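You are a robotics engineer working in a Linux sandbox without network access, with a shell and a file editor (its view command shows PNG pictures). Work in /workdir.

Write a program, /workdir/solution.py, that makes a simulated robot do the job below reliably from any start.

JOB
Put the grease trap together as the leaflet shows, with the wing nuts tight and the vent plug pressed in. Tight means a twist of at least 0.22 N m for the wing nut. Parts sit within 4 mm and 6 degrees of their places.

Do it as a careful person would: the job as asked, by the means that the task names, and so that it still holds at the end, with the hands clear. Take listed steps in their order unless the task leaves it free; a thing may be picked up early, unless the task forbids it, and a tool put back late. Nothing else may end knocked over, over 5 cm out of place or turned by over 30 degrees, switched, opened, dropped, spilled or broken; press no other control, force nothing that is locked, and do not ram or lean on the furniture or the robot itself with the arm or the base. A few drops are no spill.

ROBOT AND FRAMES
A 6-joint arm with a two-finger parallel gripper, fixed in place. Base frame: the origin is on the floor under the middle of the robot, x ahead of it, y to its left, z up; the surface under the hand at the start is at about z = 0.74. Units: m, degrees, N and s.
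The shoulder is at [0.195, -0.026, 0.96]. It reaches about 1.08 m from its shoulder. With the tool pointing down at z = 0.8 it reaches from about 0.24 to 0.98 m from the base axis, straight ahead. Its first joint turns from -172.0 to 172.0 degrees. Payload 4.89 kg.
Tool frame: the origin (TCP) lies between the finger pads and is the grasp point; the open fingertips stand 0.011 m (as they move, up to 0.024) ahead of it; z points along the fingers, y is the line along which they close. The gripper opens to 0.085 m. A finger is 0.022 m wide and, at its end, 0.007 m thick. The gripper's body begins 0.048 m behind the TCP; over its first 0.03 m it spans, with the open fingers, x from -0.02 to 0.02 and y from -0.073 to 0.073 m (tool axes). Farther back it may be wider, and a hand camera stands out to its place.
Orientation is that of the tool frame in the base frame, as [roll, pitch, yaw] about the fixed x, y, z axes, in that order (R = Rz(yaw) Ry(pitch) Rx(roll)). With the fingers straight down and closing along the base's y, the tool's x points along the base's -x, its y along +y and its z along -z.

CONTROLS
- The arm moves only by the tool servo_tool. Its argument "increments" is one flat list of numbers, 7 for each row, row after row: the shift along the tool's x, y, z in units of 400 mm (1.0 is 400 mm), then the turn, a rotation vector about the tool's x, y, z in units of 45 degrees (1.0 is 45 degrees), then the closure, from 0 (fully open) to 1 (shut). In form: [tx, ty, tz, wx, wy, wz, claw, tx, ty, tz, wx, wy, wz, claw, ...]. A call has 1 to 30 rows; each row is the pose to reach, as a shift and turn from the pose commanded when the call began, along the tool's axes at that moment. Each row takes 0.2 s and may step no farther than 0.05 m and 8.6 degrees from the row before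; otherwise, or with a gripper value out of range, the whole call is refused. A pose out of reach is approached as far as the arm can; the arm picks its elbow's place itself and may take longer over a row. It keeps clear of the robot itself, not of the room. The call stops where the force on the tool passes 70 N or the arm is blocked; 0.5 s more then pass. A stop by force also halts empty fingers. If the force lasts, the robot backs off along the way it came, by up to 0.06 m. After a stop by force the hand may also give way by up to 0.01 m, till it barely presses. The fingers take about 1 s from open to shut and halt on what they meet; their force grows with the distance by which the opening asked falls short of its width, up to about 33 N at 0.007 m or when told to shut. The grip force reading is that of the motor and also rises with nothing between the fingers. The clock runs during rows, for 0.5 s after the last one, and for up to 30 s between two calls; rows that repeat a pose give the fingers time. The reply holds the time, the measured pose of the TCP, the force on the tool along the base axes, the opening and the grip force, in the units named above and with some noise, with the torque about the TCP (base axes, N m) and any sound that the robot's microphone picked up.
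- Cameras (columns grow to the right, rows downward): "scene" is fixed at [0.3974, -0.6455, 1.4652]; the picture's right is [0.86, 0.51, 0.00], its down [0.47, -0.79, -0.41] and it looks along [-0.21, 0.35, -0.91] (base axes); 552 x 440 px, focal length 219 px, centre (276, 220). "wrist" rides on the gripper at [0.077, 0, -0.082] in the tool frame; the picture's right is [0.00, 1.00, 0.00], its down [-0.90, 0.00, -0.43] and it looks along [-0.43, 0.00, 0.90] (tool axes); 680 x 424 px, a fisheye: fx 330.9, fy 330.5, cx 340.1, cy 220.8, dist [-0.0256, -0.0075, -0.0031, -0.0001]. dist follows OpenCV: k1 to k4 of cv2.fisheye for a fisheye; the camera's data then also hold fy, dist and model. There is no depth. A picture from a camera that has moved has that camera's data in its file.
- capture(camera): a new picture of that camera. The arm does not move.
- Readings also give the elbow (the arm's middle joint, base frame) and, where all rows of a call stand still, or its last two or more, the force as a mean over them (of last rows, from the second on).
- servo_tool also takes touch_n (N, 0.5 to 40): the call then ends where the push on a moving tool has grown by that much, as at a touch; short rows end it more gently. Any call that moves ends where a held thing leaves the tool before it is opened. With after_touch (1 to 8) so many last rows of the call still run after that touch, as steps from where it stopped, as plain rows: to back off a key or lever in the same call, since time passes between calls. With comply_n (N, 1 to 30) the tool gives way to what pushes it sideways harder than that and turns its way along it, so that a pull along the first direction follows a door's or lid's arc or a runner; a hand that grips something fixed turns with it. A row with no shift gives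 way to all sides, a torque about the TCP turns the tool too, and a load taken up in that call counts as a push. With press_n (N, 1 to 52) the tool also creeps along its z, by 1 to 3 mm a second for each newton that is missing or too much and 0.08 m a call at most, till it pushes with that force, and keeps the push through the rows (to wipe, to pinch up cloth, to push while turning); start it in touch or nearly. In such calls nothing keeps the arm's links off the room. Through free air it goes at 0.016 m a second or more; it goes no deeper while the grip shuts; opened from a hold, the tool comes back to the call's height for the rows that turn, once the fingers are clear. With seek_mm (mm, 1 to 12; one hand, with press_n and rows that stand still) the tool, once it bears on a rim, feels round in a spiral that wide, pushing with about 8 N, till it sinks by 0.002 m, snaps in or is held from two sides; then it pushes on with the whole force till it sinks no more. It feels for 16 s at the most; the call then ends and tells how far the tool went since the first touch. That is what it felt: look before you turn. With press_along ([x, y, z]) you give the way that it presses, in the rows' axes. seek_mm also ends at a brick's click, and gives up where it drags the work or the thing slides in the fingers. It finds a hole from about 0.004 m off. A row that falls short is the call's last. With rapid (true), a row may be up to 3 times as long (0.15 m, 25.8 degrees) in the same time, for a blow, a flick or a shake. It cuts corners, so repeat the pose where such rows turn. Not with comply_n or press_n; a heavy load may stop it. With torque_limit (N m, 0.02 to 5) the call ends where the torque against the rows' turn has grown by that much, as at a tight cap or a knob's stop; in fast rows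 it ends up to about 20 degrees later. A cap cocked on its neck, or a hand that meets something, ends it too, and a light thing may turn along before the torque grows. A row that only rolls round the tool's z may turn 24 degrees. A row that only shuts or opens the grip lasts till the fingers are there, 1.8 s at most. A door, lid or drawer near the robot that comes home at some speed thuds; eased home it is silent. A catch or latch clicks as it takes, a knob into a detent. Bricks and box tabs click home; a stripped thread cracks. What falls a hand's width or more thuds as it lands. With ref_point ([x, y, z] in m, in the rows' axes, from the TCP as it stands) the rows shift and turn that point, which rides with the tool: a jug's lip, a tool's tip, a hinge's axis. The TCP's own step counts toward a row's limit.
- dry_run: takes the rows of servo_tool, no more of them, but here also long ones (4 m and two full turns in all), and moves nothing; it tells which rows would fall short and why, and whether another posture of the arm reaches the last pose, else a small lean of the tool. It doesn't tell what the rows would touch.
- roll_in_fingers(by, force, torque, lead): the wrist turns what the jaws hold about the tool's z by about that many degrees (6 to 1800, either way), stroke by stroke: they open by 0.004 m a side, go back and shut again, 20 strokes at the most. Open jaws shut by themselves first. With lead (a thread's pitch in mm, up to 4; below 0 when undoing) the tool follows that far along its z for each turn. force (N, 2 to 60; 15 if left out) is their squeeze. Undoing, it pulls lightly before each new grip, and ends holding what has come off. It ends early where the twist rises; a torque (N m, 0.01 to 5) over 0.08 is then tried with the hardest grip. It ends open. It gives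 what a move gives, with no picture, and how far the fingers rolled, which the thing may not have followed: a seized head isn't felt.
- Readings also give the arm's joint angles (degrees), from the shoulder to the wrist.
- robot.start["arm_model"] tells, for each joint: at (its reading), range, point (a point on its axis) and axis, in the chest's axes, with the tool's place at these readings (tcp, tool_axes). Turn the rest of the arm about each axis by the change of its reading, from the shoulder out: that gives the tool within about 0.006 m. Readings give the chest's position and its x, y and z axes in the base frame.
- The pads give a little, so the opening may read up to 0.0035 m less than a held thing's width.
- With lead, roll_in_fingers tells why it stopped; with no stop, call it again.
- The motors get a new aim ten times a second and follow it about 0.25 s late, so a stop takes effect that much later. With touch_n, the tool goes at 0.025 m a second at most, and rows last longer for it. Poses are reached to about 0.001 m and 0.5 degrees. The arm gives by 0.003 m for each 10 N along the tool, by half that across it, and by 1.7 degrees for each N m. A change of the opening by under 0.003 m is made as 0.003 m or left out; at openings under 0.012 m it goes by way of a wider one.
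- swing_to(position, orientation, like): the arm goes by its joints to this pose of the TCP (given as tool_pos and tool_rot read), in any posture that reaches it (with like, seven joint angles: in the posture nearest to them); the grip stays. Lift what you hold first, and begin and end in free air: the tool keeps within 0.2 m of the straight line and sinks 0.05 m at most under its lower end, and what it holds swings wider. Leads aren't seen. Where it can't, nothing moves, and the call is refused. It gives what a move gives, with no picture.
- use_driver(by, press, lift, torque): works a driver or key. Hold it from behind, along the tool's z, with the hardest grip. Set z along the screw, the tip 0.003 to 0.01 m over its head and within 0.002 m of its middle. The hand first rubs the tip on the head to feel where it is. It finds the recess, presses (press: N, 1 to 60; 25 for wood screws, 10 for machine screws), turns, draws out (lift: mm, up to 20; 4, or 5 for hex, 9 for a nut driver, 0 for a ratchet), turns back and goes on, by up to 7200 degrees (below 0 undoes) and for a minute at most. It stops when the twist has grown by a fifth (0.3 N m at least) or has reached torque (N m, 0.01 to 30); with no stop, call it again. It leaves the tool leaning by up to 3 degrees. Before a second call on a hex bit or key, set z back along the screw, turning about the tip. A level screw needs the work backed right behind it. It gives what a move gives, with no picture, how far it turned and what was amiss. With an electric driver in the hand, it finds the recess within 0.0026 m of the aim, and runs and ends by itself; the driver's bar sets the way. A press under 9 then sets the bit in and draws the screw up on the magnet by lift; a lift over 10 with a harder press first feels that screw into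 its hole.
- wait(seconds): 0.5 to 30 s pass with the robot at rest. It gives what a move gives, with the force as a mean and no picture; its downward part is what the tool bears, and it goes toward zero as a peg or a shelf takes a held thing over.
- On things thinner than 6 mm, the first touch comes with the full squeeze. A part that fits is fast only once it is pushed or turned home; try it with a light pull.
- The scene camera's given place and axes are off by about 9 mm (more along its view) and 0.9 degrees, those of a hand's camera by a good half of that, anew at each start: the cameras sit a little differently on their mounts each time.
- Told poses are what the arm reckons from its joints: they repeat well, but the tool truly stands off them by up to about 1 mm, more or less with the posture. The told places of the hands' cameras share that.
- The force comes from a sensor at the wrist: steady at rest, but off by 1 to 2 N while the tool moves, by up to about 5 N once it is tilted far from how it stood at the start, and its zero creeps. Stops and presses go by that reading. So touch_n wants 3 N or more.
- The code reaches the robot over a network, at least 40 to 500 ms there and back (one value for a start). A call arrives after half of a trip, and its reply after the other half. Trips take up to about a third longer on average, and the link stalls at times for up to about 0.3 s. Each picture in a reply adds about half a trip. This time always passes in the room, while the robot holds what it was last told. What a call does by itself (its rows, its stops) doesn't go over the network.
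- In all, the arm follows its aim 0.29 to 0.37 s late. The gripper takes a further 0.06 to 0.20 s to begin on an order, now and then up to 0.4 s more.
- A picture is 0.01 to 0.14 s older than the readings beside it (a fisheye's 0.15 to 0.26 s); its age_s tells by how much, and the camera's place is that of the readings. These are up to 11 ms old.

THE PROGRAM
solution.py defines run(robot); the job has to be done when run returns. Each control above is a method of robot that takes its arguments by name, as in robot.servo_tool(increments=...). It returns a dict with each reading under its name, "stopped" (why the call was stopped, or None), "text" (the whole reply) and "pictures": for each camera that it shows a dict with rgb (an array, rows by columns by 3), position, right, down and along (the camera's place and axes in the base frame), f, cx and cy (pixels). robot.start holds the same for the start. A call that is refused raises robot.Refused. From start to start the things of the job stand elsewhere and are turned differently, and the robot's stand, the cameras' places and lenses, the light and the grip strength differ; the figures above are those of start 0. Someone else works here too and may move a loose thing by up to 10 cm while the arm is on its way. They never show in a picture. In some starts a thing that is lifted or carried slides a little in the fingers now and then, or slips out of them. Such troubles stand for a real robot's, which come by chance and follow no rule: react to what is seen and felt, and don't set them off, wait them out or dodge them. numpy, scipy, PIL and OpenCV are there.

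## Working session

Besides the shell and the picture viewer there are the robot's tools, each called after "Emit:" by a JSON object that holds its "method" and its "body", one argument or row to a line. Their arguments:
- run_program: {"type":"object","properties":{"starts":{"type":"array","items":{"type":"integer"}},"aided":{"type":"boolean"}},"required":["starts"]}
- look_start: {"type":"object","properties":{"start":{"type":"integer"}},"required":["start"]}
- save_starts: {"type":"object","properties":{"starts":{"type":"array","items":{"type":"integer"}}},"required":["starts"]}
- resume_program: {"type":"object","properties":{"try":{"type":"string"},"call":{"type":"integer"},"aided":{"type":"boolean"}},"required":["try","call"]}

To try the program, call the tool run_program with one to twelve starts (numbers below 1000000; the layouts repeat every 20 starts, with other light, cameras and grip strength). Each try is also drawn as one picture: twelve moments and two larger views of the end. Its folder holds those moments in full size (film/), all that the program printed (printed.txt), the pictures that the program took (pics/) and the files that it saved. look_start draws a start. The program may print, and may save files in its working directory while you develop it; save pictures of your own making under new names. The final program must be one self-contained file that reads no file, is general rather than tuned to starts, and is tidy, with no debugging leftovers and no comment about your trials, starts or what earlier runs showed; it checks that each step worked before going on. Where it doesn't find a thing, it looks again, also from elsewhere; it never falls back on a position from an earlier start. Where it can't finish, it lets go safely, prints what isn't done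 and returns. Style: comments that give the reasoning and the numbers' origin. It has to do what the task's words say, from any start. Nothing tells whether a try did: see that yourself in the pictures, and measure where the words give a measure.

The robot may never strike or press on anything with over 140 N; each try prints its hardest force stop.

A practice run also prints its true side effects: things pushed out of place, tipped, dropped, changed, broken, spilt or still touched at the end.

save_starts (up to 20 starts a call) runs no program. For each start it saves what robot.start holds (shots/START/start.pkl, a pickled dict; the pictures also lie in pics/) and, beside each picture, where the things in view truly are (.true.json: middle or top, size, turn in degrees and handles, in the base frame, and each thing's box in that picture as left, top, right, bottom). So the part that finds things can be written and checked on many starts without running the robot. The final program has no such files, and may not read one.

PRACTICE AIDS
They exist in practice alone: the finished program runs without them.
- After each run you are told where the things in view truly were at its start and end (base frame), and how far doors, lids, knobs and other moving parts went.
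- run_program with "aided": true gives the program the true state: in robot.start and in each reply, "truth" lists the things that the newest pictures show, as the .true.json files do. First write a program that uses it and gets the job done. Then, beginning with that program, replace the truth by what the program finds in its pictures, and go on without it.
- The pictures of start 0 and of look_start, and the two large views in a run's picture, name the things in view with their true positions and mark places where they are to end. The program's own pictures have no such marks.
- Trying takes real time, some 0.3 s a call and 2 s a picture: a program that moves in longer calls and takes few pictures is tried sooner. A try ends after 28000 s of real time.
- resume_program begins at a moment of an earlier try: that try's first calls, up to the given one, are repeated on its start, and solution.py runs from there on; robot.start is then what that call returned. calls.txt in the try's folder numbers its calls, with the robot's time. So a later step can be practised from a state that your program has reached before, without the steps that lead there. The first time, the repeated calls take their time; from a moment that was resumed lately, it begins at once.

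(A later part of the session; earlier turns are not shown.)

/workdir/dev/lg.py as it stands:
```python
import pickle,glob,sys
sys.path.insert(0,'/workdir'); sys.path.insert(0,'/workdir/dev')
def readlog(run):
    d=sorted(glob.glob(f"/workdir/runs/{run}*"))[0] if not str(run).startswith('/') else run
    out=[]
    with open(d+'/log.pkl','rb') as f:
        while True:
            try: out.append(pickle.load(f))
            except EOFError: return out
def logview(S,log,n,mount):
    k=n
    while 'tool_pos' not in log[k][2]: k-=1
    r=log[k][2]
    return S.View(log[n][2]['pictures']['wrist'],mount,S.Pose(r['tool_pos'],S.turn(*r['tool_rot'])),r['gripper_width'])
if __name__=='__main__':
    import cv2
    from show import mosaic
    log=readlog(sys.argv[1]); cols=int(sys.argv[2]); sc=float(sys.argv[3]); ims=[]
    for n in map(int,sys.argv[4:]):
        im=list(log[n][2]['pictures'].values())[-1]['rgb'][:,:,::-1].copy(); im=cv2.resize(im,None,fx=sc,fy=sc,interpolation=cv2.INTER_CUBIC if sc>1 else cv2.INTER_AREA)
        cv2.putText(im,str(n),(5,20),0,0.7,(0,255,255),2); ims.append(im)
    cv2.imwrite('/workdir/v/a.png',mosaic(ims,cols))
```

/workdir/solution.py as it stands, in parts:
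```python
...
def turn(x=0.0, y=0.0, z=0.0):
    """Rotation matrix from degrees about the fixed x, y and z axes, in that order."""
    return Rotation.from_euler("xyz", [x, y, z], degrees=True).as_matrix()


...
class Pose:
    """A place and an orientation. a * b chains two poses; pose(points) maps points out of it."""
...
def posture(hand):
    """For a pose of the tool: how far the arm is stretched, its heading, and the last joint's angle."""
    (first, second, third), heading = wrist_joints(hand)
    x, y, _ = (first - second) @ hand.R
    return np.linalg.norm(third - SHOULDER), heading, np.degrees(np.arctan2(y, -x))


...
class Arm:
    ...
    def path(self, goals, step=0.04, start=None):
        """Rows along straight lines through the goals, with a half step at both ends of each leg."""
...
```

```bash
cd /workdir/dev; for r in ../runs/024*; do echo == $r; grep -n "^# \(DROP\|dropped\|retrieve\|TROUBLE\|DONE\|FAILED\|stood\|END\)" $r/calls.log | cut -c1-170; done; grep "tank?\|tank above" ../runs/024_start305/calls.log | cut -c1-250
```

```text
== ../runs/024_start221
47:# DROP yellow baffle 0.39 [55.5 275.1 147.0 | -0.33 0.20 98.43]
48:# TROUBLE the arm was stopped: the held thing left the tool
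61:# dropped [141.7 -781.4 839.3 | 3.58 0.36 52.22] rms 0.7 filled 0.00 1.00
63:# retrieve 70 cost 1.9 [116.0 -815.2 845.8 | -176.42 0.36 52.22] arc 0 upright at -0
74:# stood [-0.2 0.7 -0.5 | 0.00 -0.10 0.18] [133.1 -834.1 845.8 | 180.00 0.10 52.10]
99:# DONE yellow baffle
118:# DROP green baffle 0.25 [0.8 284.7 129.3 | 2.33 0.07 99.18]
119:# TROUBLE the arm was stopped: the held thing left the tool
132:# dropped [106.5 -760.4 762.0 | -90.16 0.53 51.96] rms 0.6 filled 0.00 1.00
134:# retrieve 10 cost 40.8 [211.9 -771.5 775.3 | -132.73 -13.71 127.41] arc 72 upright at -110
142:# TROUBLE the fingers didn't get hold of the green baffle
154:# dropped [106.6 -760.3 762.1 | 89.94 -0.80 -128.17] rms 0.9 filled 0.00 1.00
156:# FAILED green baffle the green baffle lies where the fingers can't get at it
175:# DROP blue baffle 0.76 [-71.6 59.0 147.0 | -0.02 0.00 91.93]
176:# TROUBLE the arm was stopped: the held thing left the tool
184:# TROUBLE the blue baffle isn't seated
196:# dropped [343.3 -854.6 747.1 | 89.39 9.34 -43.31] rms 0.5 filled 0.36 1.00
198:# FAILED blue baffle the blue baffle lies where the fingers can't get at it
202:# END [('blue baffle', [0.74, 0.759], 89), ('yellow baffle', [0.75, 0.845], 0), ('green baffle', [0.764, 0.767], 90)]
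== ../runs/024_start223
47:# DROP yellow baffle 0.62 [121.6 5.1 147.0 | -0.04 0.03 47.59]
48:# TROUBLE the arm was stopped: the held thing left the tool
61:# dropped [776.2 -106.5 856.5 | -87.44 5.19 -54.25] rms 0.7 filled 0.00 1.00
63:# retrieve 89 cost 25.9 [723.4 -73.9 869.8 | -124.27 -8.92 -160.92] arc 49 upright at 70
72:# TROUBLE the fingers didn't get hold of the yellow baffle
84:# dropped [790.3 -143.3 850.5 | -63.79 38.78 -49.18] rms 0.5 filled 0.00 1.00
86:# retrieve 85 cost 9.7 [808.2 -161.0 831.6 | -133.61 -14.98 167.48] arc 0 upright at 40
97:# stood [0.5 0.3 0.8 | 0.06 -0.20 0.07] [690.1 -297.1 840.3 | 180.00 40.20 90.00]
122:# DONE yellow baffle
141:# DROP green baffle 0.68 [148.7 26.4 147.0 | 1.36 -0.69 55.45]
142:# TROUBLE the arm was stopped: the held thing left the tool
155:# dropped [788.9 -243.7 756.7 | 96.03 -16.75 71.63] rms 0.6 filled 0.00 1.00
157:# retrieve 5 cost 41.9 [801.1 -195.4 786.4 | -149.27 -23.24 153.26] arc 72 upright at 70
167:# TROUBLE the fingers didn't get hold of the green baffle
179:# dropped [783.0 -268.0 752.7 | 94.74 -12.20 67.03] rms 0.6 filled 0.00 1.00
181:# FAILED green baffle the green baffle lies where the fingers can't get at it
200:# DROP blue baffle 0.71 [26.7 38.3 147.0 | -0.07 0.02 63.00]
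201:# TROUBLE the arm was stopped: the held thing left the tool
214:# dropped [683.9 20.9 881.2 | 54.79 34.66 -168.74] rms 0.7 filled 0.68 1.00
216:# retrieve 238 cost 9.3 [691.8 24.3 888.6 | -137.32 7.52 159.27] arc 0 upright at -40
227:# stood [-1.1 -0.4 0.5 | 0.14 0.20 0.20] [870.6 -253.9 840.2 | -179.70 -40.20 -90.20]
252:# DONE blue baffle
256:# END [('blue baffle', [0.75, 0.845], 0), ('yellow baffle', [0.75, 0.845], 0), ('green baffle', [0.744, 0.776], 95), ('trap lid', [0.744, 0.795], 3)]
== ../runs/024_start226
47:# DROP yellow baffle 0.45 [0.4 -210.5 147.0 | -0.00 0.11 -81.95]
48:# TROUBLE the arm was stopped: the held thing left the tool
61:# dropped [560.8 264.7 835.3 | -35.31 0.20 140.93] rms 0.6 filled 0.00 1.00
63:# retrieve 47 cost 8.1 [525.5 288.7 840.3 | 144.69 0.20 140.93] arc 0 upright at -0
75:# stood [-0.1 0.9 0.4 | -0.10 -0.40 -0.02] [579.4 283.1 844.9 | 179.90 0.40 140.80]
101:# DONE yellow baffle
120:# DROP green baffle 0.68 [69.7 -92.2 147.0 | 0.06 -0.06 -86.39]
121:# TROUBLE the arm was stopped: the held thing left the tool
129:# TROUBLE the green baffle isn't seated
141:# dropped [603.3 400.7 750.7 | -86.50 8.83 156.65] rms 1.4 filled 0.00 1.00
143:# FAILED green baffle the green baffle lies where the fingers can't get at it
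162:# DROP blue baffle 0.33 [125.9 -246.3 147.0 | -4.80 0.06 -79.94]
163:# TROUBLE the arm was stopped: the held thing left the tool
176:# dropped [703.7 368.6 837.6 | -2.62 0.07 140.75] rms 0.6 filled 0.99 1.00
178:# retrieve 81 cost 1.6 [736.5 341.5 844.0 | 177.38 0.07 140.75] arc 0 upright at -0
190:# stood [-2.0 0.1 1.8 | -0.20 0.00 -0.17] [726.5 325.3 843.5 | 179.80 0.00 140.80]
205:# TROUBLE the blue baffle has slid in the fingers
210:# stood [-1.2 0.4 -0.2 | -0.20 -0.03 -0.07] [694.5 352.0 833.7 | 179.80 1.40 140.70]
236:# DONE blue baffle
240:# END [('blue baffle', [0.75, 0.845], 0), ('yellow baffle', [0.75, 0.845], 0), ('green baffle', [0.74, 0.762], 88), ('trap lid', [0.744, 0.793], 3)]
== ../runs/024_start227
47:# DROP yellow baffle 0.42 [116.9 -203.0 147.0 | -0.08 -0.06 -60.10]
48:# TROUBLE the arm was stopped: the held thing left the tool
61:# dropped [671.5 -467.7 843.1 | 0.22 -5.84 98.01] rms 0.6 filled 0.12 1.00
63:# retrieve 55 cost 1.8 [677.5 -510.2 845.0 | -179.78 -5.84 98.01] arc 0 upright at -0
74:# stood [-0.3 0.2 1.1 | -0.10 0.20 -0.01] [656.5 -542.4 844.2 | 179.90 -0.20 101.10]
103:# DONE yellow baffle
122:# DROP green baffle 0.54 [150.1 -137.6 147.0 | 2.19 0.11 -66.34]
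123:# TROUBLE the arm was stopped: the held thing left the tool
136:# dropped [645.6 -404.2 748.0 | -91.41 17.47 100.68] rms 0.7 filled 0.00 1.00
138:# retrieve 6 cost 39.5 [713.1 -441.3 779.3 | -150.76 -18.98 1.49] arc 72 upright at 70
147:# TROUBLE the fingers didn't get hold of the green baffle
159:# dropped [645.8 -404.0 748.7 | 90.86 -16.55 -79.40] rms 0.7 filled 0.00 1.00
161:# retrieve 6 cost 45.1 [719.4 -441.2 779.6 | 151.55 0.82 -169.16] arc 72 upright at -90
169:# TROUBLE the fingers didn't get hold of the green baffle
181:# dropped [645.8 -404.1 748.1 | 91.94 -16.94 -79.52] rms 0.7 filled 0.00 1.00
183:# retrieve 6 cost 55.3 [670.9 -449.9 778.0 | 150.77 -15.74 -159.34] arc 72 upright at -110
191:# TROUBLE the fingers didn't get hold of the green baffle
203:# dropped [646.2 -403.8 746.9 | 91.72 -17.34 -79.74] rms 0.8 filled 0.00 1.00
205:# retrieve 6 cost 70.2 [713.3 -441.4 778.4 | -150.56 -19.25 1.09] arc 72 upright at 70
214:# TROUBLE the fingers didn't get hold of the green baffle
226:# dropped [645.9 -404.0 747.8 | -91.41 18.09 100.31] rms 0.7 filled 0.00 1.00
228:# retrieve 7 cost 74.5 [719.0 -440.5 780.6 | 153.10 1.35 -169.25] arc 72 upright at -90
236:# TROUBLE the fingers didn't get hold of the green baffle
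248:# dropped [645.7 -403.9 747.8 | 91.27 -17.09 -79.50] rms 0.8 filled 0.00 1.00
250:# retrieve 6 cost 87.3 [671.1 -449.6 777.7 | 150.81 -16.39 -159.52] arc 72 upright at -110
258:# TROUBLE the fingers didn't get hold of the green baffle
270:# dropped [646.1 -404.5 746.2 | -91.90 16.55 100.49] rms 0.7 filled 0.00 1.00
272:# retrieve 6 cost 100.7 [713.4 -442.2 777.1 | -149.72 -19.29 1.10] arc 72 upright at 70
281:# TROUBLE the fingers didn't get hold of the green baffle
283:# FAILED green baffle the fingers didn't get hold of the green baffle
297:# TROUBLE the fingers missed the blue baffle
312:# TROUBLE the fingers missed the blue baffle
327:# TROUBLE the fingers missed the blue baffle
342:# TROUBLE the fingers missed the blue baffle
357:# TROUBLE the fingers missed the blue baffle
372:# TROUBLE the fingers missed the blue baffle
387:# TROUBLE the fingers missed the blue baffle
402:# TROUBLE the fingers missed the blue baffle
404:# FAILED blue baffle the fingers missed the blue baffle
408:# END [('blue baffle', [0.744, 0.839], 5), ('yellow baffle', [0.75, 0.845], 0), ('green baffle', [0.74, 0.769], 90)]
== ../runs/024_start230
47:# DROP yellow baffle 0.94 [-3.0 -0.0 147.0 | 0.00 0.00 -90.00]
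48:# TROUBLE the arm was stopped: the held thing left the tool
56:# DONE yellow baffle
75:# DROP green baffle 0.41 [18.4 -231.7 147.0 | 2.95 -0.05 -90.84]
76:# TROUBLE the arm was stopped: the held thing left the tool
89:# dropped [513.3 -245.9 762.0 | -90.49 2.17 96.70] rms 0.7 filled 0.00 1.00
91:# FAILED green baffle the green baffle lies where the fingers can't get at it
110:# DROP blue baffle 0.21 [75.1 -250.9 129.5 | -0.23 -0.10 -90.97]
111:# TROUBLE the arm was stopped: the held thing left the tool
124:# dropped [668.4 -230.0 839.9 | -0.06 0.02 97.41] rms 0.7 filled 0.44 1.00
126:# retrieve 82 cost 1.0 [673.9 -272.1 846.2 | 179.94 0.02 97.41] arc 0 upright at -0
138:# stood [-0.4 0.7 -1.0 | -0.10 -0.10 -0.23] [645.5 -279.0 846.3 | 179.90 0.10 97.90]
163:# DONE blue baffle
167:# END [('blue baffle', [0.75, 0.845], 0), ('yellow baffle', [0.75, 0.845], 0), ('green baffle', [0.764, 0.767], 90)]
== ../runs/024_start305
51:# DROP yellow baffle 0.89 [-3.0 -0.0 147.0 | 0.00 0.00 90.00]
52:# TROUBLE the arm was stopped: the held thing left the tool
58:# TROUBLE the yellow baffle isn't seated
70:# dropped [649.1 -86.0 904.6 | -2.71 43.29 83.83] rms 0.7 filled 0.00 1.00
72:# retrieve 60 cost 2.2 [645.0 -123.3 943.0 | 178.02 3.32 85.58] arc 0 upright at -40
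84:# stood [-0.4 -0.7 -2.3 | -0.04 0.90 0.40] [660.9 -295.4 842.7 | -179.70 -40.90 -92.70]
112:# DONE yellow baffle
131:# DROP green baffle 0.69 [10.6 70.1 147.0 | 0.00 -0.04 91.44]
132:# TROUBLE the arm was stopped: the held thing left the tool
140:# TROUBLE the green baffle isn't seated
152:# dropped [577.9 -211.6 780.0 | -94.78 -49.76 86.85] rms 2.5 filled 0.00 1.00
154:# FAILED green baffle the green baffle lies where the fingers can't get at it
173:# DROP blue baffle 0.24 [-190.9 219.9 129.3 | -0.08 0.07 94.58]
174:# TROUBLE the arm was stopped: the held thing left the tool
187:# dropped [803.7 -355.5 839.2 | -2.37 0.02 87.81] rms 0.7 filled 0.55 1.00
189:# retrieve 74 cost 1.6 [801.8 -398.0 845.5 | 177.63 0.02 87.81] arc 0 upright at -0
201:# stood [-0.3 0.3 -0.4 | -0.20 0.00 0.15] [776.9 -398.1 845.7 | 179.80 -0.00 87.80]
227:# DONE blue baffle
231:# END [('blue baffle', [0.75, 0.845], 0), ('yellow baffle', [0.75, 0.845], 0), ('green baffle', [0.74, 0.811], 90), ('trap lid', [0.74, 0.802], 5)]
# tank? [('[250.8 9.8 876.1 | 0.00 0.00 89.48]', (0.69), 196), ('[642.9 -112.6 850.7 | 0.00 0.00 173.59]', (1.0), 131)]
# tank? [('[250.7 9.7 876.0 | 0.00 0.00 89.43]', (0.63), 196), ('[644.7 -112.5 849.0 | 0.00 0.00 173.57]', (0.97), 196)]
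# tank above ('[643.0 -113.4 851.1 | 0.00 0.00 173.64]', (1.0), 196)
```

```bash
cd /workdir/dev; f() { sed -n "$2,$3p" ../runs/024_start$1/calls.log | cut -c1-200; echo; }; f 221 132 142; f 223 61 72; f 223 155 167; f 227 136 147; f 227 161 169; f 227 284 297
```

```text
# dropped [106.5 -760.4 762.0 | -90.16 0.53 51.96] rms 0.6 filled 0.00 1.00
#    truth-est [ 1. -3.  2.] yaw -9 tilt 90 est tilt 90
# retrieve 10 cost 40.8 [211.9 -771.5 775.3 | -132.73 -13.71 127.41] arc 72 upright at -110
87 t233.6 r19  p[0.2361, -0.7572, 1.0001] [-132.7, -13.7, 127.5] F[-0.36, 0.82, -0.2] M0.06 w0.0205 g0.0 j-31.4 
88 t240.4 r30 {'touch_n': 5} p[0.2364, -0.757, 0.9119] [-132.8, -13.7, 127.5] F[0.0, 0.9, -0.4] M0.05 w0.0205 g0.2 j-31.4 
89 t247.2 r30 {'touch_n': 5} p[0.2363, -0.7573, 0.8229] [-132.8, -13.7, 127.5] F[-0.1, 0.8, 0.1] M0.04 w0.0205 g0.1 j-31.4 
90 t250.6 r13 {'touch_n': 5} p[0.2366, -0.7574, 0.7859] [-132.8, -13.7, 127.5] F[-0.6, 1.0, 0.1] M0.1 w0.0205 g0.0 j-31.4 
91 t253.2 r11 {'touch_n': 5} p[0.2195, -0.7676, 0.779] [-132.8, -13.7, 127.5] F[0.8, 1.3, 0.0] M0.05 w0.0205 g0.5 j-33.5 stopped in row 10: TOUCH
92 t254.4 r2  p[0.2195, -0.7676, 0.779] [-132.8, -13.7, 127.5] F[0.51, 1.35, -0.18] M0.04 w0.0205 g0.2 j-33.5 
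93 t257.0 r9  p[0.2433, -0.7531, 0.7891] [-132.8, -13.7, 127.5] F[-0.28, 0.63, -0.81] M0.0 w0.0205 g0.2 j-30.5 
# TROUBLE the fingers didn't get hold of the green baffle

# dropped [776.2 -106.5 856.5 | -87.44 5.19 -54.25] rms 0.7 filled 0.00 1.00
#    truth-est [-1. -0.  0.] yaw -33 tilt 86 est tilt 87
# retrieve 89 cost 25.9 [723.4 -73.9 869.8 | -124.27 -8.92 -160.92] arc 49 upright at 70
38 t105.4 r19  p[0.7159, -0.0462, 1.0001] [-124.0, -9.0, -160.7] F[-1.33, 2.12, 3.04] M0.09 w0.0196 g0.0 j-31.4 
39 t112.2 r30 {'touch_n': 5} p[0.7157, -0.0463, 0.9114] [-124.0, -9.0, -160.7] F[-1.3, 2.0, 3.3] M0.07 w0.0196 g0.1 j-31.4 
40 t115.2 r11 {'touch_n': 5} p[0.716, -0.0462, 0.8798] [-124.0, -9.0, -160.7] F[-1.5, 1.8, 3.2] M0.09 w0.0196 g0.0 j-31.4 
41 t118.2 r11 {'touch_n': 5} p[0.7233, -0.0732, 0.8701] [-124.0, -8.9, -160.7] F[-1.0, 2.1, 3.0] M0.03 w0.0196 g0.1 j-35.5 
42 t122.7 r18 {'touch_n': 5} p[0.7322, -0.0905, 0.9152] [-124.0, -9.0, -160.7] F[-1.7, 2.1, 1.9] M0.09 w0.0196 g0.0 j-38.0 
43 t124.3 r2  p[0.7322, -0.0905, 0.9152] [-124.0, -8.9, -160.7] F[-1.42, 2.25, 2.17] M0.05 w0.0 g25.1 j-38.0 
44 t125.9 r2  p[0.7322, -0.0905, 0.9152] [-124.0, -8.9, -160.7] F[-1.41, 2.27, 2.21] M0.08 w0.0201 g0.0 j-38.0 
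45 t128.5 r9  p[0.7254, -0.0632, 0.925] [-124.0, -8.9, -160.7] F[-1.33, 1.79, 2.55] M0.05 w0.0201 g0.0 j-34.0 
# TROUBLE the fingers didn't get hold of the yellow baffle

# dropped [788.9 -243.7 756.7 | 96.03 -16.75 71.63] rms 0.6 filled 0.00 1.00
#    truth-est [ 2.  3. -1.] yaw 18 tilt 95 est tilt 96
# retrieve 5 cost 41.9 [801.1 -195.4 786.4 | -149.27 -23.24 153.26] arc 72 upright at 70
106 t296.2 r27  p[0.7775, -0.1669, 0.9998] [-149.1, -23.3, 153.3] F[0.96, 1.35, 1.2] M0.04 w0.0204 g0.1 j11.7 
107 t303.0 r30 {'touch_n': 5} p[0.8031, -0.1734, 0.9117] [-149.1, -23.3, 153.3] F[0.7, 1.4, 1.4] M0.06 w0.0204 g0.0 j11.7 
108 t309.8 r30 {'touch_n': 5} p[0.819, -0.1778, 0.8227] [-149.1, -23.3, 153.3] F[1.3, 1.4, 1.6] M0.01 w0.0204 g0.0 j11.7 
109 t312.0 r7 {'touch_n': 5} p[0.8189, -0.1783, 0.8034] [-149.1, -23.2, 153.3] F[1.1, 1.3, 1.7] M0.01 w0.0204 g0.0 j11.7 
110 t315.1 r11 {'touch_n': 5} p[0.8016, -0.1956, 0.7863] [-149.1, -23.2, 153.3] F[0.9, 1.9, 1.6] M0.03 w0.0204 g0.1 j10.3 
111 t321.1 r26 {'touch_n': 5} p[0.7924, -0.2429, 0.8403] [-149.2, -23.2, 153.3] F[0.9, 1.6, 1.0] M0.01 w0.0204 g0.0 j7.1 
112 t322.7 r2  p[0.7924, -0.2429, 0.8403] [-149.1, -23.2, 153.3] F[0.91, 1.57, 1.03] M0.02 w0.0 g22.4 j7.1 
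113 t324.3 r2  p[0.7924, -0.2429, 0.8403] [-149.1, -23.2, 153.3] F[0.87, 1.56, 1.01] M0.01 w0.0201 g0.1 j7.1 
114 t326.9 r9  p[0.8085, -0.2248, 0.8569] [-149.2, -23.2, 153.3] F[0.93, 1.01, 0.9] M-0.01 w0.0201 g0.1 j8.6 
# TROUBLE the fingers didn't get hold of the green baffle

# dropped [645.6 -404.2 748.0 | -91.41 17.47 100.68] rms 0.7 filled 0.00 1.00
#    truth-est [-2. -6.  0.] yaw 0 tilt 90 est tilt 91
# retrieve 6 cost 39.5 [713.1 -441.3 779.3 | -150.76 -18.98 1.49] arc 72 upright at 70
90 t232.9 r30  p[0.6637, -0.4149, 1.0301] [-159.6, -16.5, 73.5] F[-0.3, 0.1, -0.3] M0.0 w0.0853 g0.1 j56.5 
91 t237.8 r14  p[0.7067, -0.4638, 1.0001] [-150.5, -19.2, 1.4] F[-0.34, 1.07, -0.48] M-0.1 w0.0205 g0.0 j114.2 
92 t244.5 r30 {'touch_n': 5} p[0.7068, -0.4642, 0.9121] [-150.5, -19.2, 1.4] F[-0.5, 1.0, 0.1] M-0.08 w0.0205 g0.0 j114.2 
93 t251.3 r30 {'touch_n': 5} p[0.707, -0.4642, 0.8223] [-150.5, -19.2, 1.4] F[-0.5, 0.9, 0.4] M-0.08 w0.0205 g0.1 j114.2 
94 t253.8 r9 {'touch_n': 5} p[0.7068, -0.4643, 0.7968] [-150.5, -19.2, 1.4] F[-1.2, 1.2, 1.0] M-0.14 w0.0205 g0.0 j114.2 
95 t256.3 r11 {'touch_n': 5} p[0.7112, -0.4492, 0.7852] [-150.5, -19.2, 1.4] F[0.4, -0.5, -0.5] M-0.04 w0.0205 g0.6 j115.3 stopped in row 10: TOUCH
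96 t257.4 r2  p[0.7111, -0.4493, 0.7852] [-150.5, -19.2, 1.4] F[0.62, -0.43, -0.66] M-0.02 w0.0205 g0.5 j115.2 
97 t259.9 r9  p[0.7044, -0.4717, 0.8036] [-150.5, -19.2, 1.4] F[-1.01, 0.73, -0.43] M-0.12 w0.0205 g0.0 j113.7 
# TROUBLE the fingers didn't get hold of the green baffle

# retrieve 6 cost 45.1 [719.4 -441.2 779.6 | 151.55 0.82 -169.16] arc 72 upright at -90
109 t297.3 r19  p[0.693, -0.4289, 0.9997] [151.3, 0.9, -169.3] F[-0.36, 0.56, -0.73] M-0.01 w0.0208 g0.0 j-63.1 
110 t304.0 r30 {'touch_n': 5} p[0.7121, -0.4508, 0.9126] [151.3, 0.8, -169.3] F[-0.8, 0.7, -0.5] M-0.04 w0.0208 g0.0 j-63.1 
111 t310.7 r30 {'touch_n': 5} p[0.7237, -0.4642, 0.824] [151.3, 0.9, -169.3] F[-0.2, 1.1, 0.3] M0.0 w0.0208 g0.0 j-63.1 
112 t313.2 r9 {'touch_n': 5} p[0.7233, -0.464, 0.7985] [151.3, 0.9, -169.3] F[-0.9, 0.5, 0.1] M-0.04 w0.0208 g0.1 j-63.1 
113 t315.8 r11 {'touch_n': 5} p[0.7209, -0.4491, 0.7858] [151.3, 0.9, -169.3] F[-0.4, -0.7, -0.3] M-0.05 w0.0208 g0.4 j-62.6 stopped in row 10: TOUCH
114 t316.9 r2  p[0.7208, -0.4492, 0.7859] [151.3, 0.9, -169.3] F[-0.36, -0.49, -0.03] M-0.05 w0.0208 g0.1 j-62.6 
115 t319.5 r9  p[0.7233, -0.4697, 0.8043] [151.3, 0.8, -169.3] F[-0.27, 1.23, -0.43] M-0.02 w0.0208 g0.0 j-63.4 
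# TROUBLE the fingers didn't get hold of the green baffle

# plan blue baffle cost 5.4 tilt 0 j6 37
209 t617.2 r30  p[0.7698, -0.4724, 1.0104] [-179.8, 0.3, -168.8] F[-0.15, -0.12, -0.69] M0.01 w0.0853 g0.2 j-54.0 
210 capture wrist real569 
# matches blue baffle [('[796.3 -471.6 838.9 | -0.01 0.00 101.22]', (0.88), 138), ('[800.2 -491.1 839.0 | -0.02 -0.00 101.15]', (0.54), 138)]
# plan blue baffle cost 5.4 tilt 0 j6 37
211 t623.5 r19  p[0.7933, -0.4692, 0.9216] [179.7, 0.2, 101.2] F[-0.07, -0.59, -0.68] M0.01 w0.0201 g0.1 j37.3 
212 capture wrist real575 
# near [796.3 -471.6 838.9 | -0.01 0.00 101.22] [796.6 -471.5 838.0 | 0.08 0.00 -78.90] 0 0 0.99 138
#    truth-est [1. 0. 1.] yaw -0 tilt 0 est tilt 0
213 t625.0 r3  p[0.794, -0.4686, 0.9218] [179.7, 0.2, 101.2] F[-0.48, -0.45, -0.48] M0.0 w0.0201 g0.0 j37.4 
214 t628.7 r15 {'touch_n': 5} p[0.7939, -0.4687, 0.882] [179.7, 0.2, 101.2] F[-0.2, -0.3, -0.2] M0.03 w0.0201 g0.0 j37.4 
215 t630.2 r2  p[0.7939, -0.4687, 0.8821] [179.7, 0.2, 101.2] F[-0.06, -0.29, -0.1] M0.02 w0.0 g24.8 j37.4 
216 t631.8 r2  p[0.7939, -0.4687, 0.8821] [179.7, 0.2, 101.2] F[-0.04, -0.28, -0.09] M0.02 w0.0201 g0.1 j37.4 
# TROUBLE the fingers missed the blue baffle
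```

```bash
cd /workdir/dev; f() { sed -n "$2,$3p" ../runs/024_start$1/calls.log | cut -c1-230; echo; }; f 227 272 286;  grep -n "short\|reach" ../runs/024_start227/calls.log | head -5 | cut -c1-300; python3 lg.py 024_start227 4 0.6 86 87 88 89 | tail -1
```

```text
# retrieve 6 cost 100.7 [713.4 -442.2 777.1 | -149.72 -19.29 1.10] arc 72 upright at 70
200 t577.0 r30  p[0.6537, -0.4136, 1.0764] [-159.7, -16.7, 73.7] F[-0.6, 0.1, -0.4] M-0.02 w0.0853 g0.1 j55.9 
201 t581.8 r14  p[0.7034, -0.4632, 1.0476] [-150.0, -20.0, 1.1] F[-0.64, 0.65, -0.37] M-0.09 w0.0205 g0.0 j113.6 
202 t588.5 r30 {'touch_n': 5} p[0.7038, -0.4633, 0.9593] [-150.0, -20.0, 1.1] F[-0.5, 1.1, 1.1] M-0.09 w0.0205 g0.0 j113.7 
203 t595.2 r30 {'touch_n': 5} p[0.7049, -0.464, 0.8689] [-150.0, -20.0, 1.1] F[-1.0, 1.7, 0.3] M-0.16 w0.0205 g0.1 j113.7 
204 t598.0 r10 {'touch_n': 5} p[0.7055, -0.4632, 0.841] [-150.0, -20.0, 1.1] F[-0.1, 0.3, 0.4] M-0.03 w0.0205 g0.0 j113.8 
205 t600.9 r11 {'touch_n': 5} p[0.7118, -0.4404, 0.8229] [-150.0, -20.0, 1.1] F[-0.3, 0.7, 0.3] M-0.06 w0.0205 g0.1 j115.3 
206 t602.0 r2  p[0.7117, -0.4405, 0.8229] [-150.0, -20.0, 1.1] F[-0.29, 0.7, 0.45] M-0.05 w0.0205 g0.0 j115.3 
207 t604.5 r9  p[0.7059, -0.4637, 0.8407] [-150.0, -20.0, 1.1] F[-0.8, 1.45, 0.14] M-0.13 w0.0205 g0.0 j113.8 
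# TROUBLE the fingers didn't get hold of the green baffle
208 t609.6 r22  p[0.7036, -0.4626, 1.0437] [-150.0, -19.9, 1.1] F[-1.0, 1.2, 0.0] M-0.14 w0.0205 g0.0 j113.7 
# FAILED green baffle the fingers didn't get hold of the green baffle
# plan blue baffle cost 5.4 tilt 0 j6 37
209 t617.2 r30  p[0.7698, -0.4724, 1.0104] [-179.8, 0.3, -168.8] F[-0.15, -0.12, -0.69] M0.01 w0.0853 g0.2 j-54.0 
210 capture wrist real569 

185:128 t354.9 r30 {'touch_n': 5} p[0.6455, -0.4285, 0.9991] [150.8, -15.6, -159.5] F[0.0, 0.5, -0.1] M0.05 w0.0205 g0.0 j-62.4 out of reach, approached as far as the arm can: row 1 (row 1: joint 3 at its end (1 is at the shoulder); short by 0.021 m and 0.0 degrees)
252:183 t527.8 r30 {'touch_n': 5} p[0.639, -0.4216, 1.0206] [150.9, -16.2, -159.4] F[0.1, 0.0, -0.5] M0.03 w0.0201 g0.0 j-62.0 out of reach, approached as far as the arm can: row 1 (row 1: joint 3 at its end (1 is at the shoulder); short by 0.026 m and 0.0 degrees)
259:189 t547.5 r21  p[0.6295, -0.4126, 1.053] [151.2, -16.1, -159.5] F[0.2, -0.7, -0.5] M-0.02 w0.0201 g0.0 j-62.1 out of reach, approached as far as the arm can: row 17 (row 17: joint 3 at its end (1 is at the shoulder); short by 0.011 m and 0.0 degrees)Traceback (most recent call last):
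  File "/workdir/dev/lg.py", line 20, in <module>
    im=list(log[n][2]['pictures'].values())[-1]['rgb'][:,:,::-1].copy(); im=cv2.resize(im,None,fx=sc,fy=sc,interpolation=cv2.INTER_CUBIC if sc>1 else cv2.INTER_AREA)
       ~~~~~~~~~~~~~~~~~~~~~~~~~~~~~~~~~~~~^^^^
IndexError: list index out of range
```

```bash
cd /workdir/dev; sed -n "183,188p" ../runs/024_start227/calls.log | cut -c1-150; python3 - <<'EOF'
import sys; sys.path.insert(0,'/workdir')
from lg import readlog
from solution import *
log=readlog('024_start227')
for n in (91,109,126,127,128,129):
    r=log[n][2]; P=Pose(r['tool_pos'],turn(*r['tool_rot'])); print(n,r['joint angles'],np.round(posture(P),3), np.round(np.array(log[n][1]['increments'][:3])*400,1))
print(log[0][2]['arm_model'])
EOF
grep -c "out of reach" ../runs/021*/calls.log ../runs/019*/calls.log | grep -v ":0"
```

```text
# retrieve 6 cost 55.3 [670.9 -449.9 778.0 | 150.77 -15.74 -159.34] arc 72 upright at -110
127 t353.5 r20  p[0.6347, -0.4176, 0.9998] [150.7, -15.7, -159.5] F[-0.46, -0.09, -0.02] M0.01 w0.0205 g0.0 j-62.4 
128 t354.9 r30 {'touch_n': 5} p[0.6455, -0.4285, 0.9991] [150.8, -15.6, -159.5] F[0.0, 0.5, -0.1] M0.05 w0.0205 g0.0 j-62.4 out of reach, approached a
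129 t361.6 r30 {'touch_n': 5} p[0.6593, -0.4429, 0.9097] [150.7, -15.7, -159.5] F[-0.1, 0.5, 0.3] M0.06 w0.0205 g0.0 j-62.4 
130 t364.3 r10 {'touch_n': 5} p[0.6616, -0.4454, 0.8813] [150.7, -15.7, -159.5] F[-0.6, 0.1, -0.4] M0.01 w0.0205 g0.0 j-62.4 
131 t366.6 r8 {'touch_n': 5} p[0.6619, -0.4404, 0.8623] [150.6, -15.7, -159.4] F[-0.7, 0.0, 0.1] M-0.01 w0.0205 g0.1 j-62.2 
91 [-54.6, 50.0, 0.0, 40.8, 73.9, 59.2, 114.2] [  0.765 -54.571 114.268] [-0.3  1.5 -0.7]
109 [-48.9, 58.3, 0.0, 21.3, 54.7, 75.3, -63.1] [  0.803 -48.943 -63.149] [  0.8   0.  -15.6]Traceback (most recent call last):
  File "<stdin>", line 6, in <module>
KeyError: 'tool_pos'
```

```bash
cd /workdir/dev; python3 - <<'EOF'
import sys; sys.path.insert(0,'/workdir')
from lg import readlog
from solution import *
log=readlog('024_start227')
for n in (127,128,129):
    r=log[n][2]; P=Pose(r['tool_pos'],turn(*r['tool_rot'])); print(n,r['joint angles'],np.round(posture(P),3), np.round(np.array(log[n][1]['increments']).reshape(-1,7)[:3,:3]*400,1).tolist())
print(log[128][2]['text'][:900])
EOF
grep -c "out of reach" ../runs/021*/calls.log ../runs/019*/calls.log | grep -v ":0"
```

```text
127 [-46.4, 58.2, 0.0, 21.0, 46.3, 91.4, -62.4] [  0.803 -46.382 -62.333] [[0.8, 0.0, -15.6], [2.2, -0.7, -15.5], [4.9, -2.1, -15.4]]
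128 [-46.4, 68.0, 0.0, 1.5, 36.7, 91.4, -62.4] [  0.817 -46.371 -62.375] [[-13.9, -27.6, -19.1], [-0.7, -1.1, 0.9], [-1.9, -3.4, 2.8]]
129 [-46.4, 67.2, 0.0, 16.7, 50.9, 91.4, -62.4] [  0.808 -46.358 -62.313] [[-1.1, -2.0, 2.1], [-2.2, -4.0, 4.2], [-3.3, -6.0, 6.2]]
clock: 354.9
tool_pos: [0.6455, -0.4285, 0.9991]
tool_rot: [150.8, -15.6, -159.5]
ft_force: [0.0, 0.5, -0.1]
moment: [-0.04, 0.0, 0.05]
gripper_width: 0.0205
gripper_force: 0.0
joint angles: [-46.4, 68.0, 0.0, 1.5, 36.7, 91.4, -62.4]
elbow: [0.337, -0.2801, 1.119]
out of reach, approached as far as the arm can: row 1 (row 1: joint 3 at its end (1 is at the shoulder); short by 0.021 m and 0.0 degrees)
joints allow a turn about the tool's z of: [230.0, -110.0]
chest position: [-0.0, 0.0001, 0.9601]
chest axes: [[1.0, 0.0, 0.0], [0.0, 1.0, 0.0], [0.0, 0.0, 1.0]]
```

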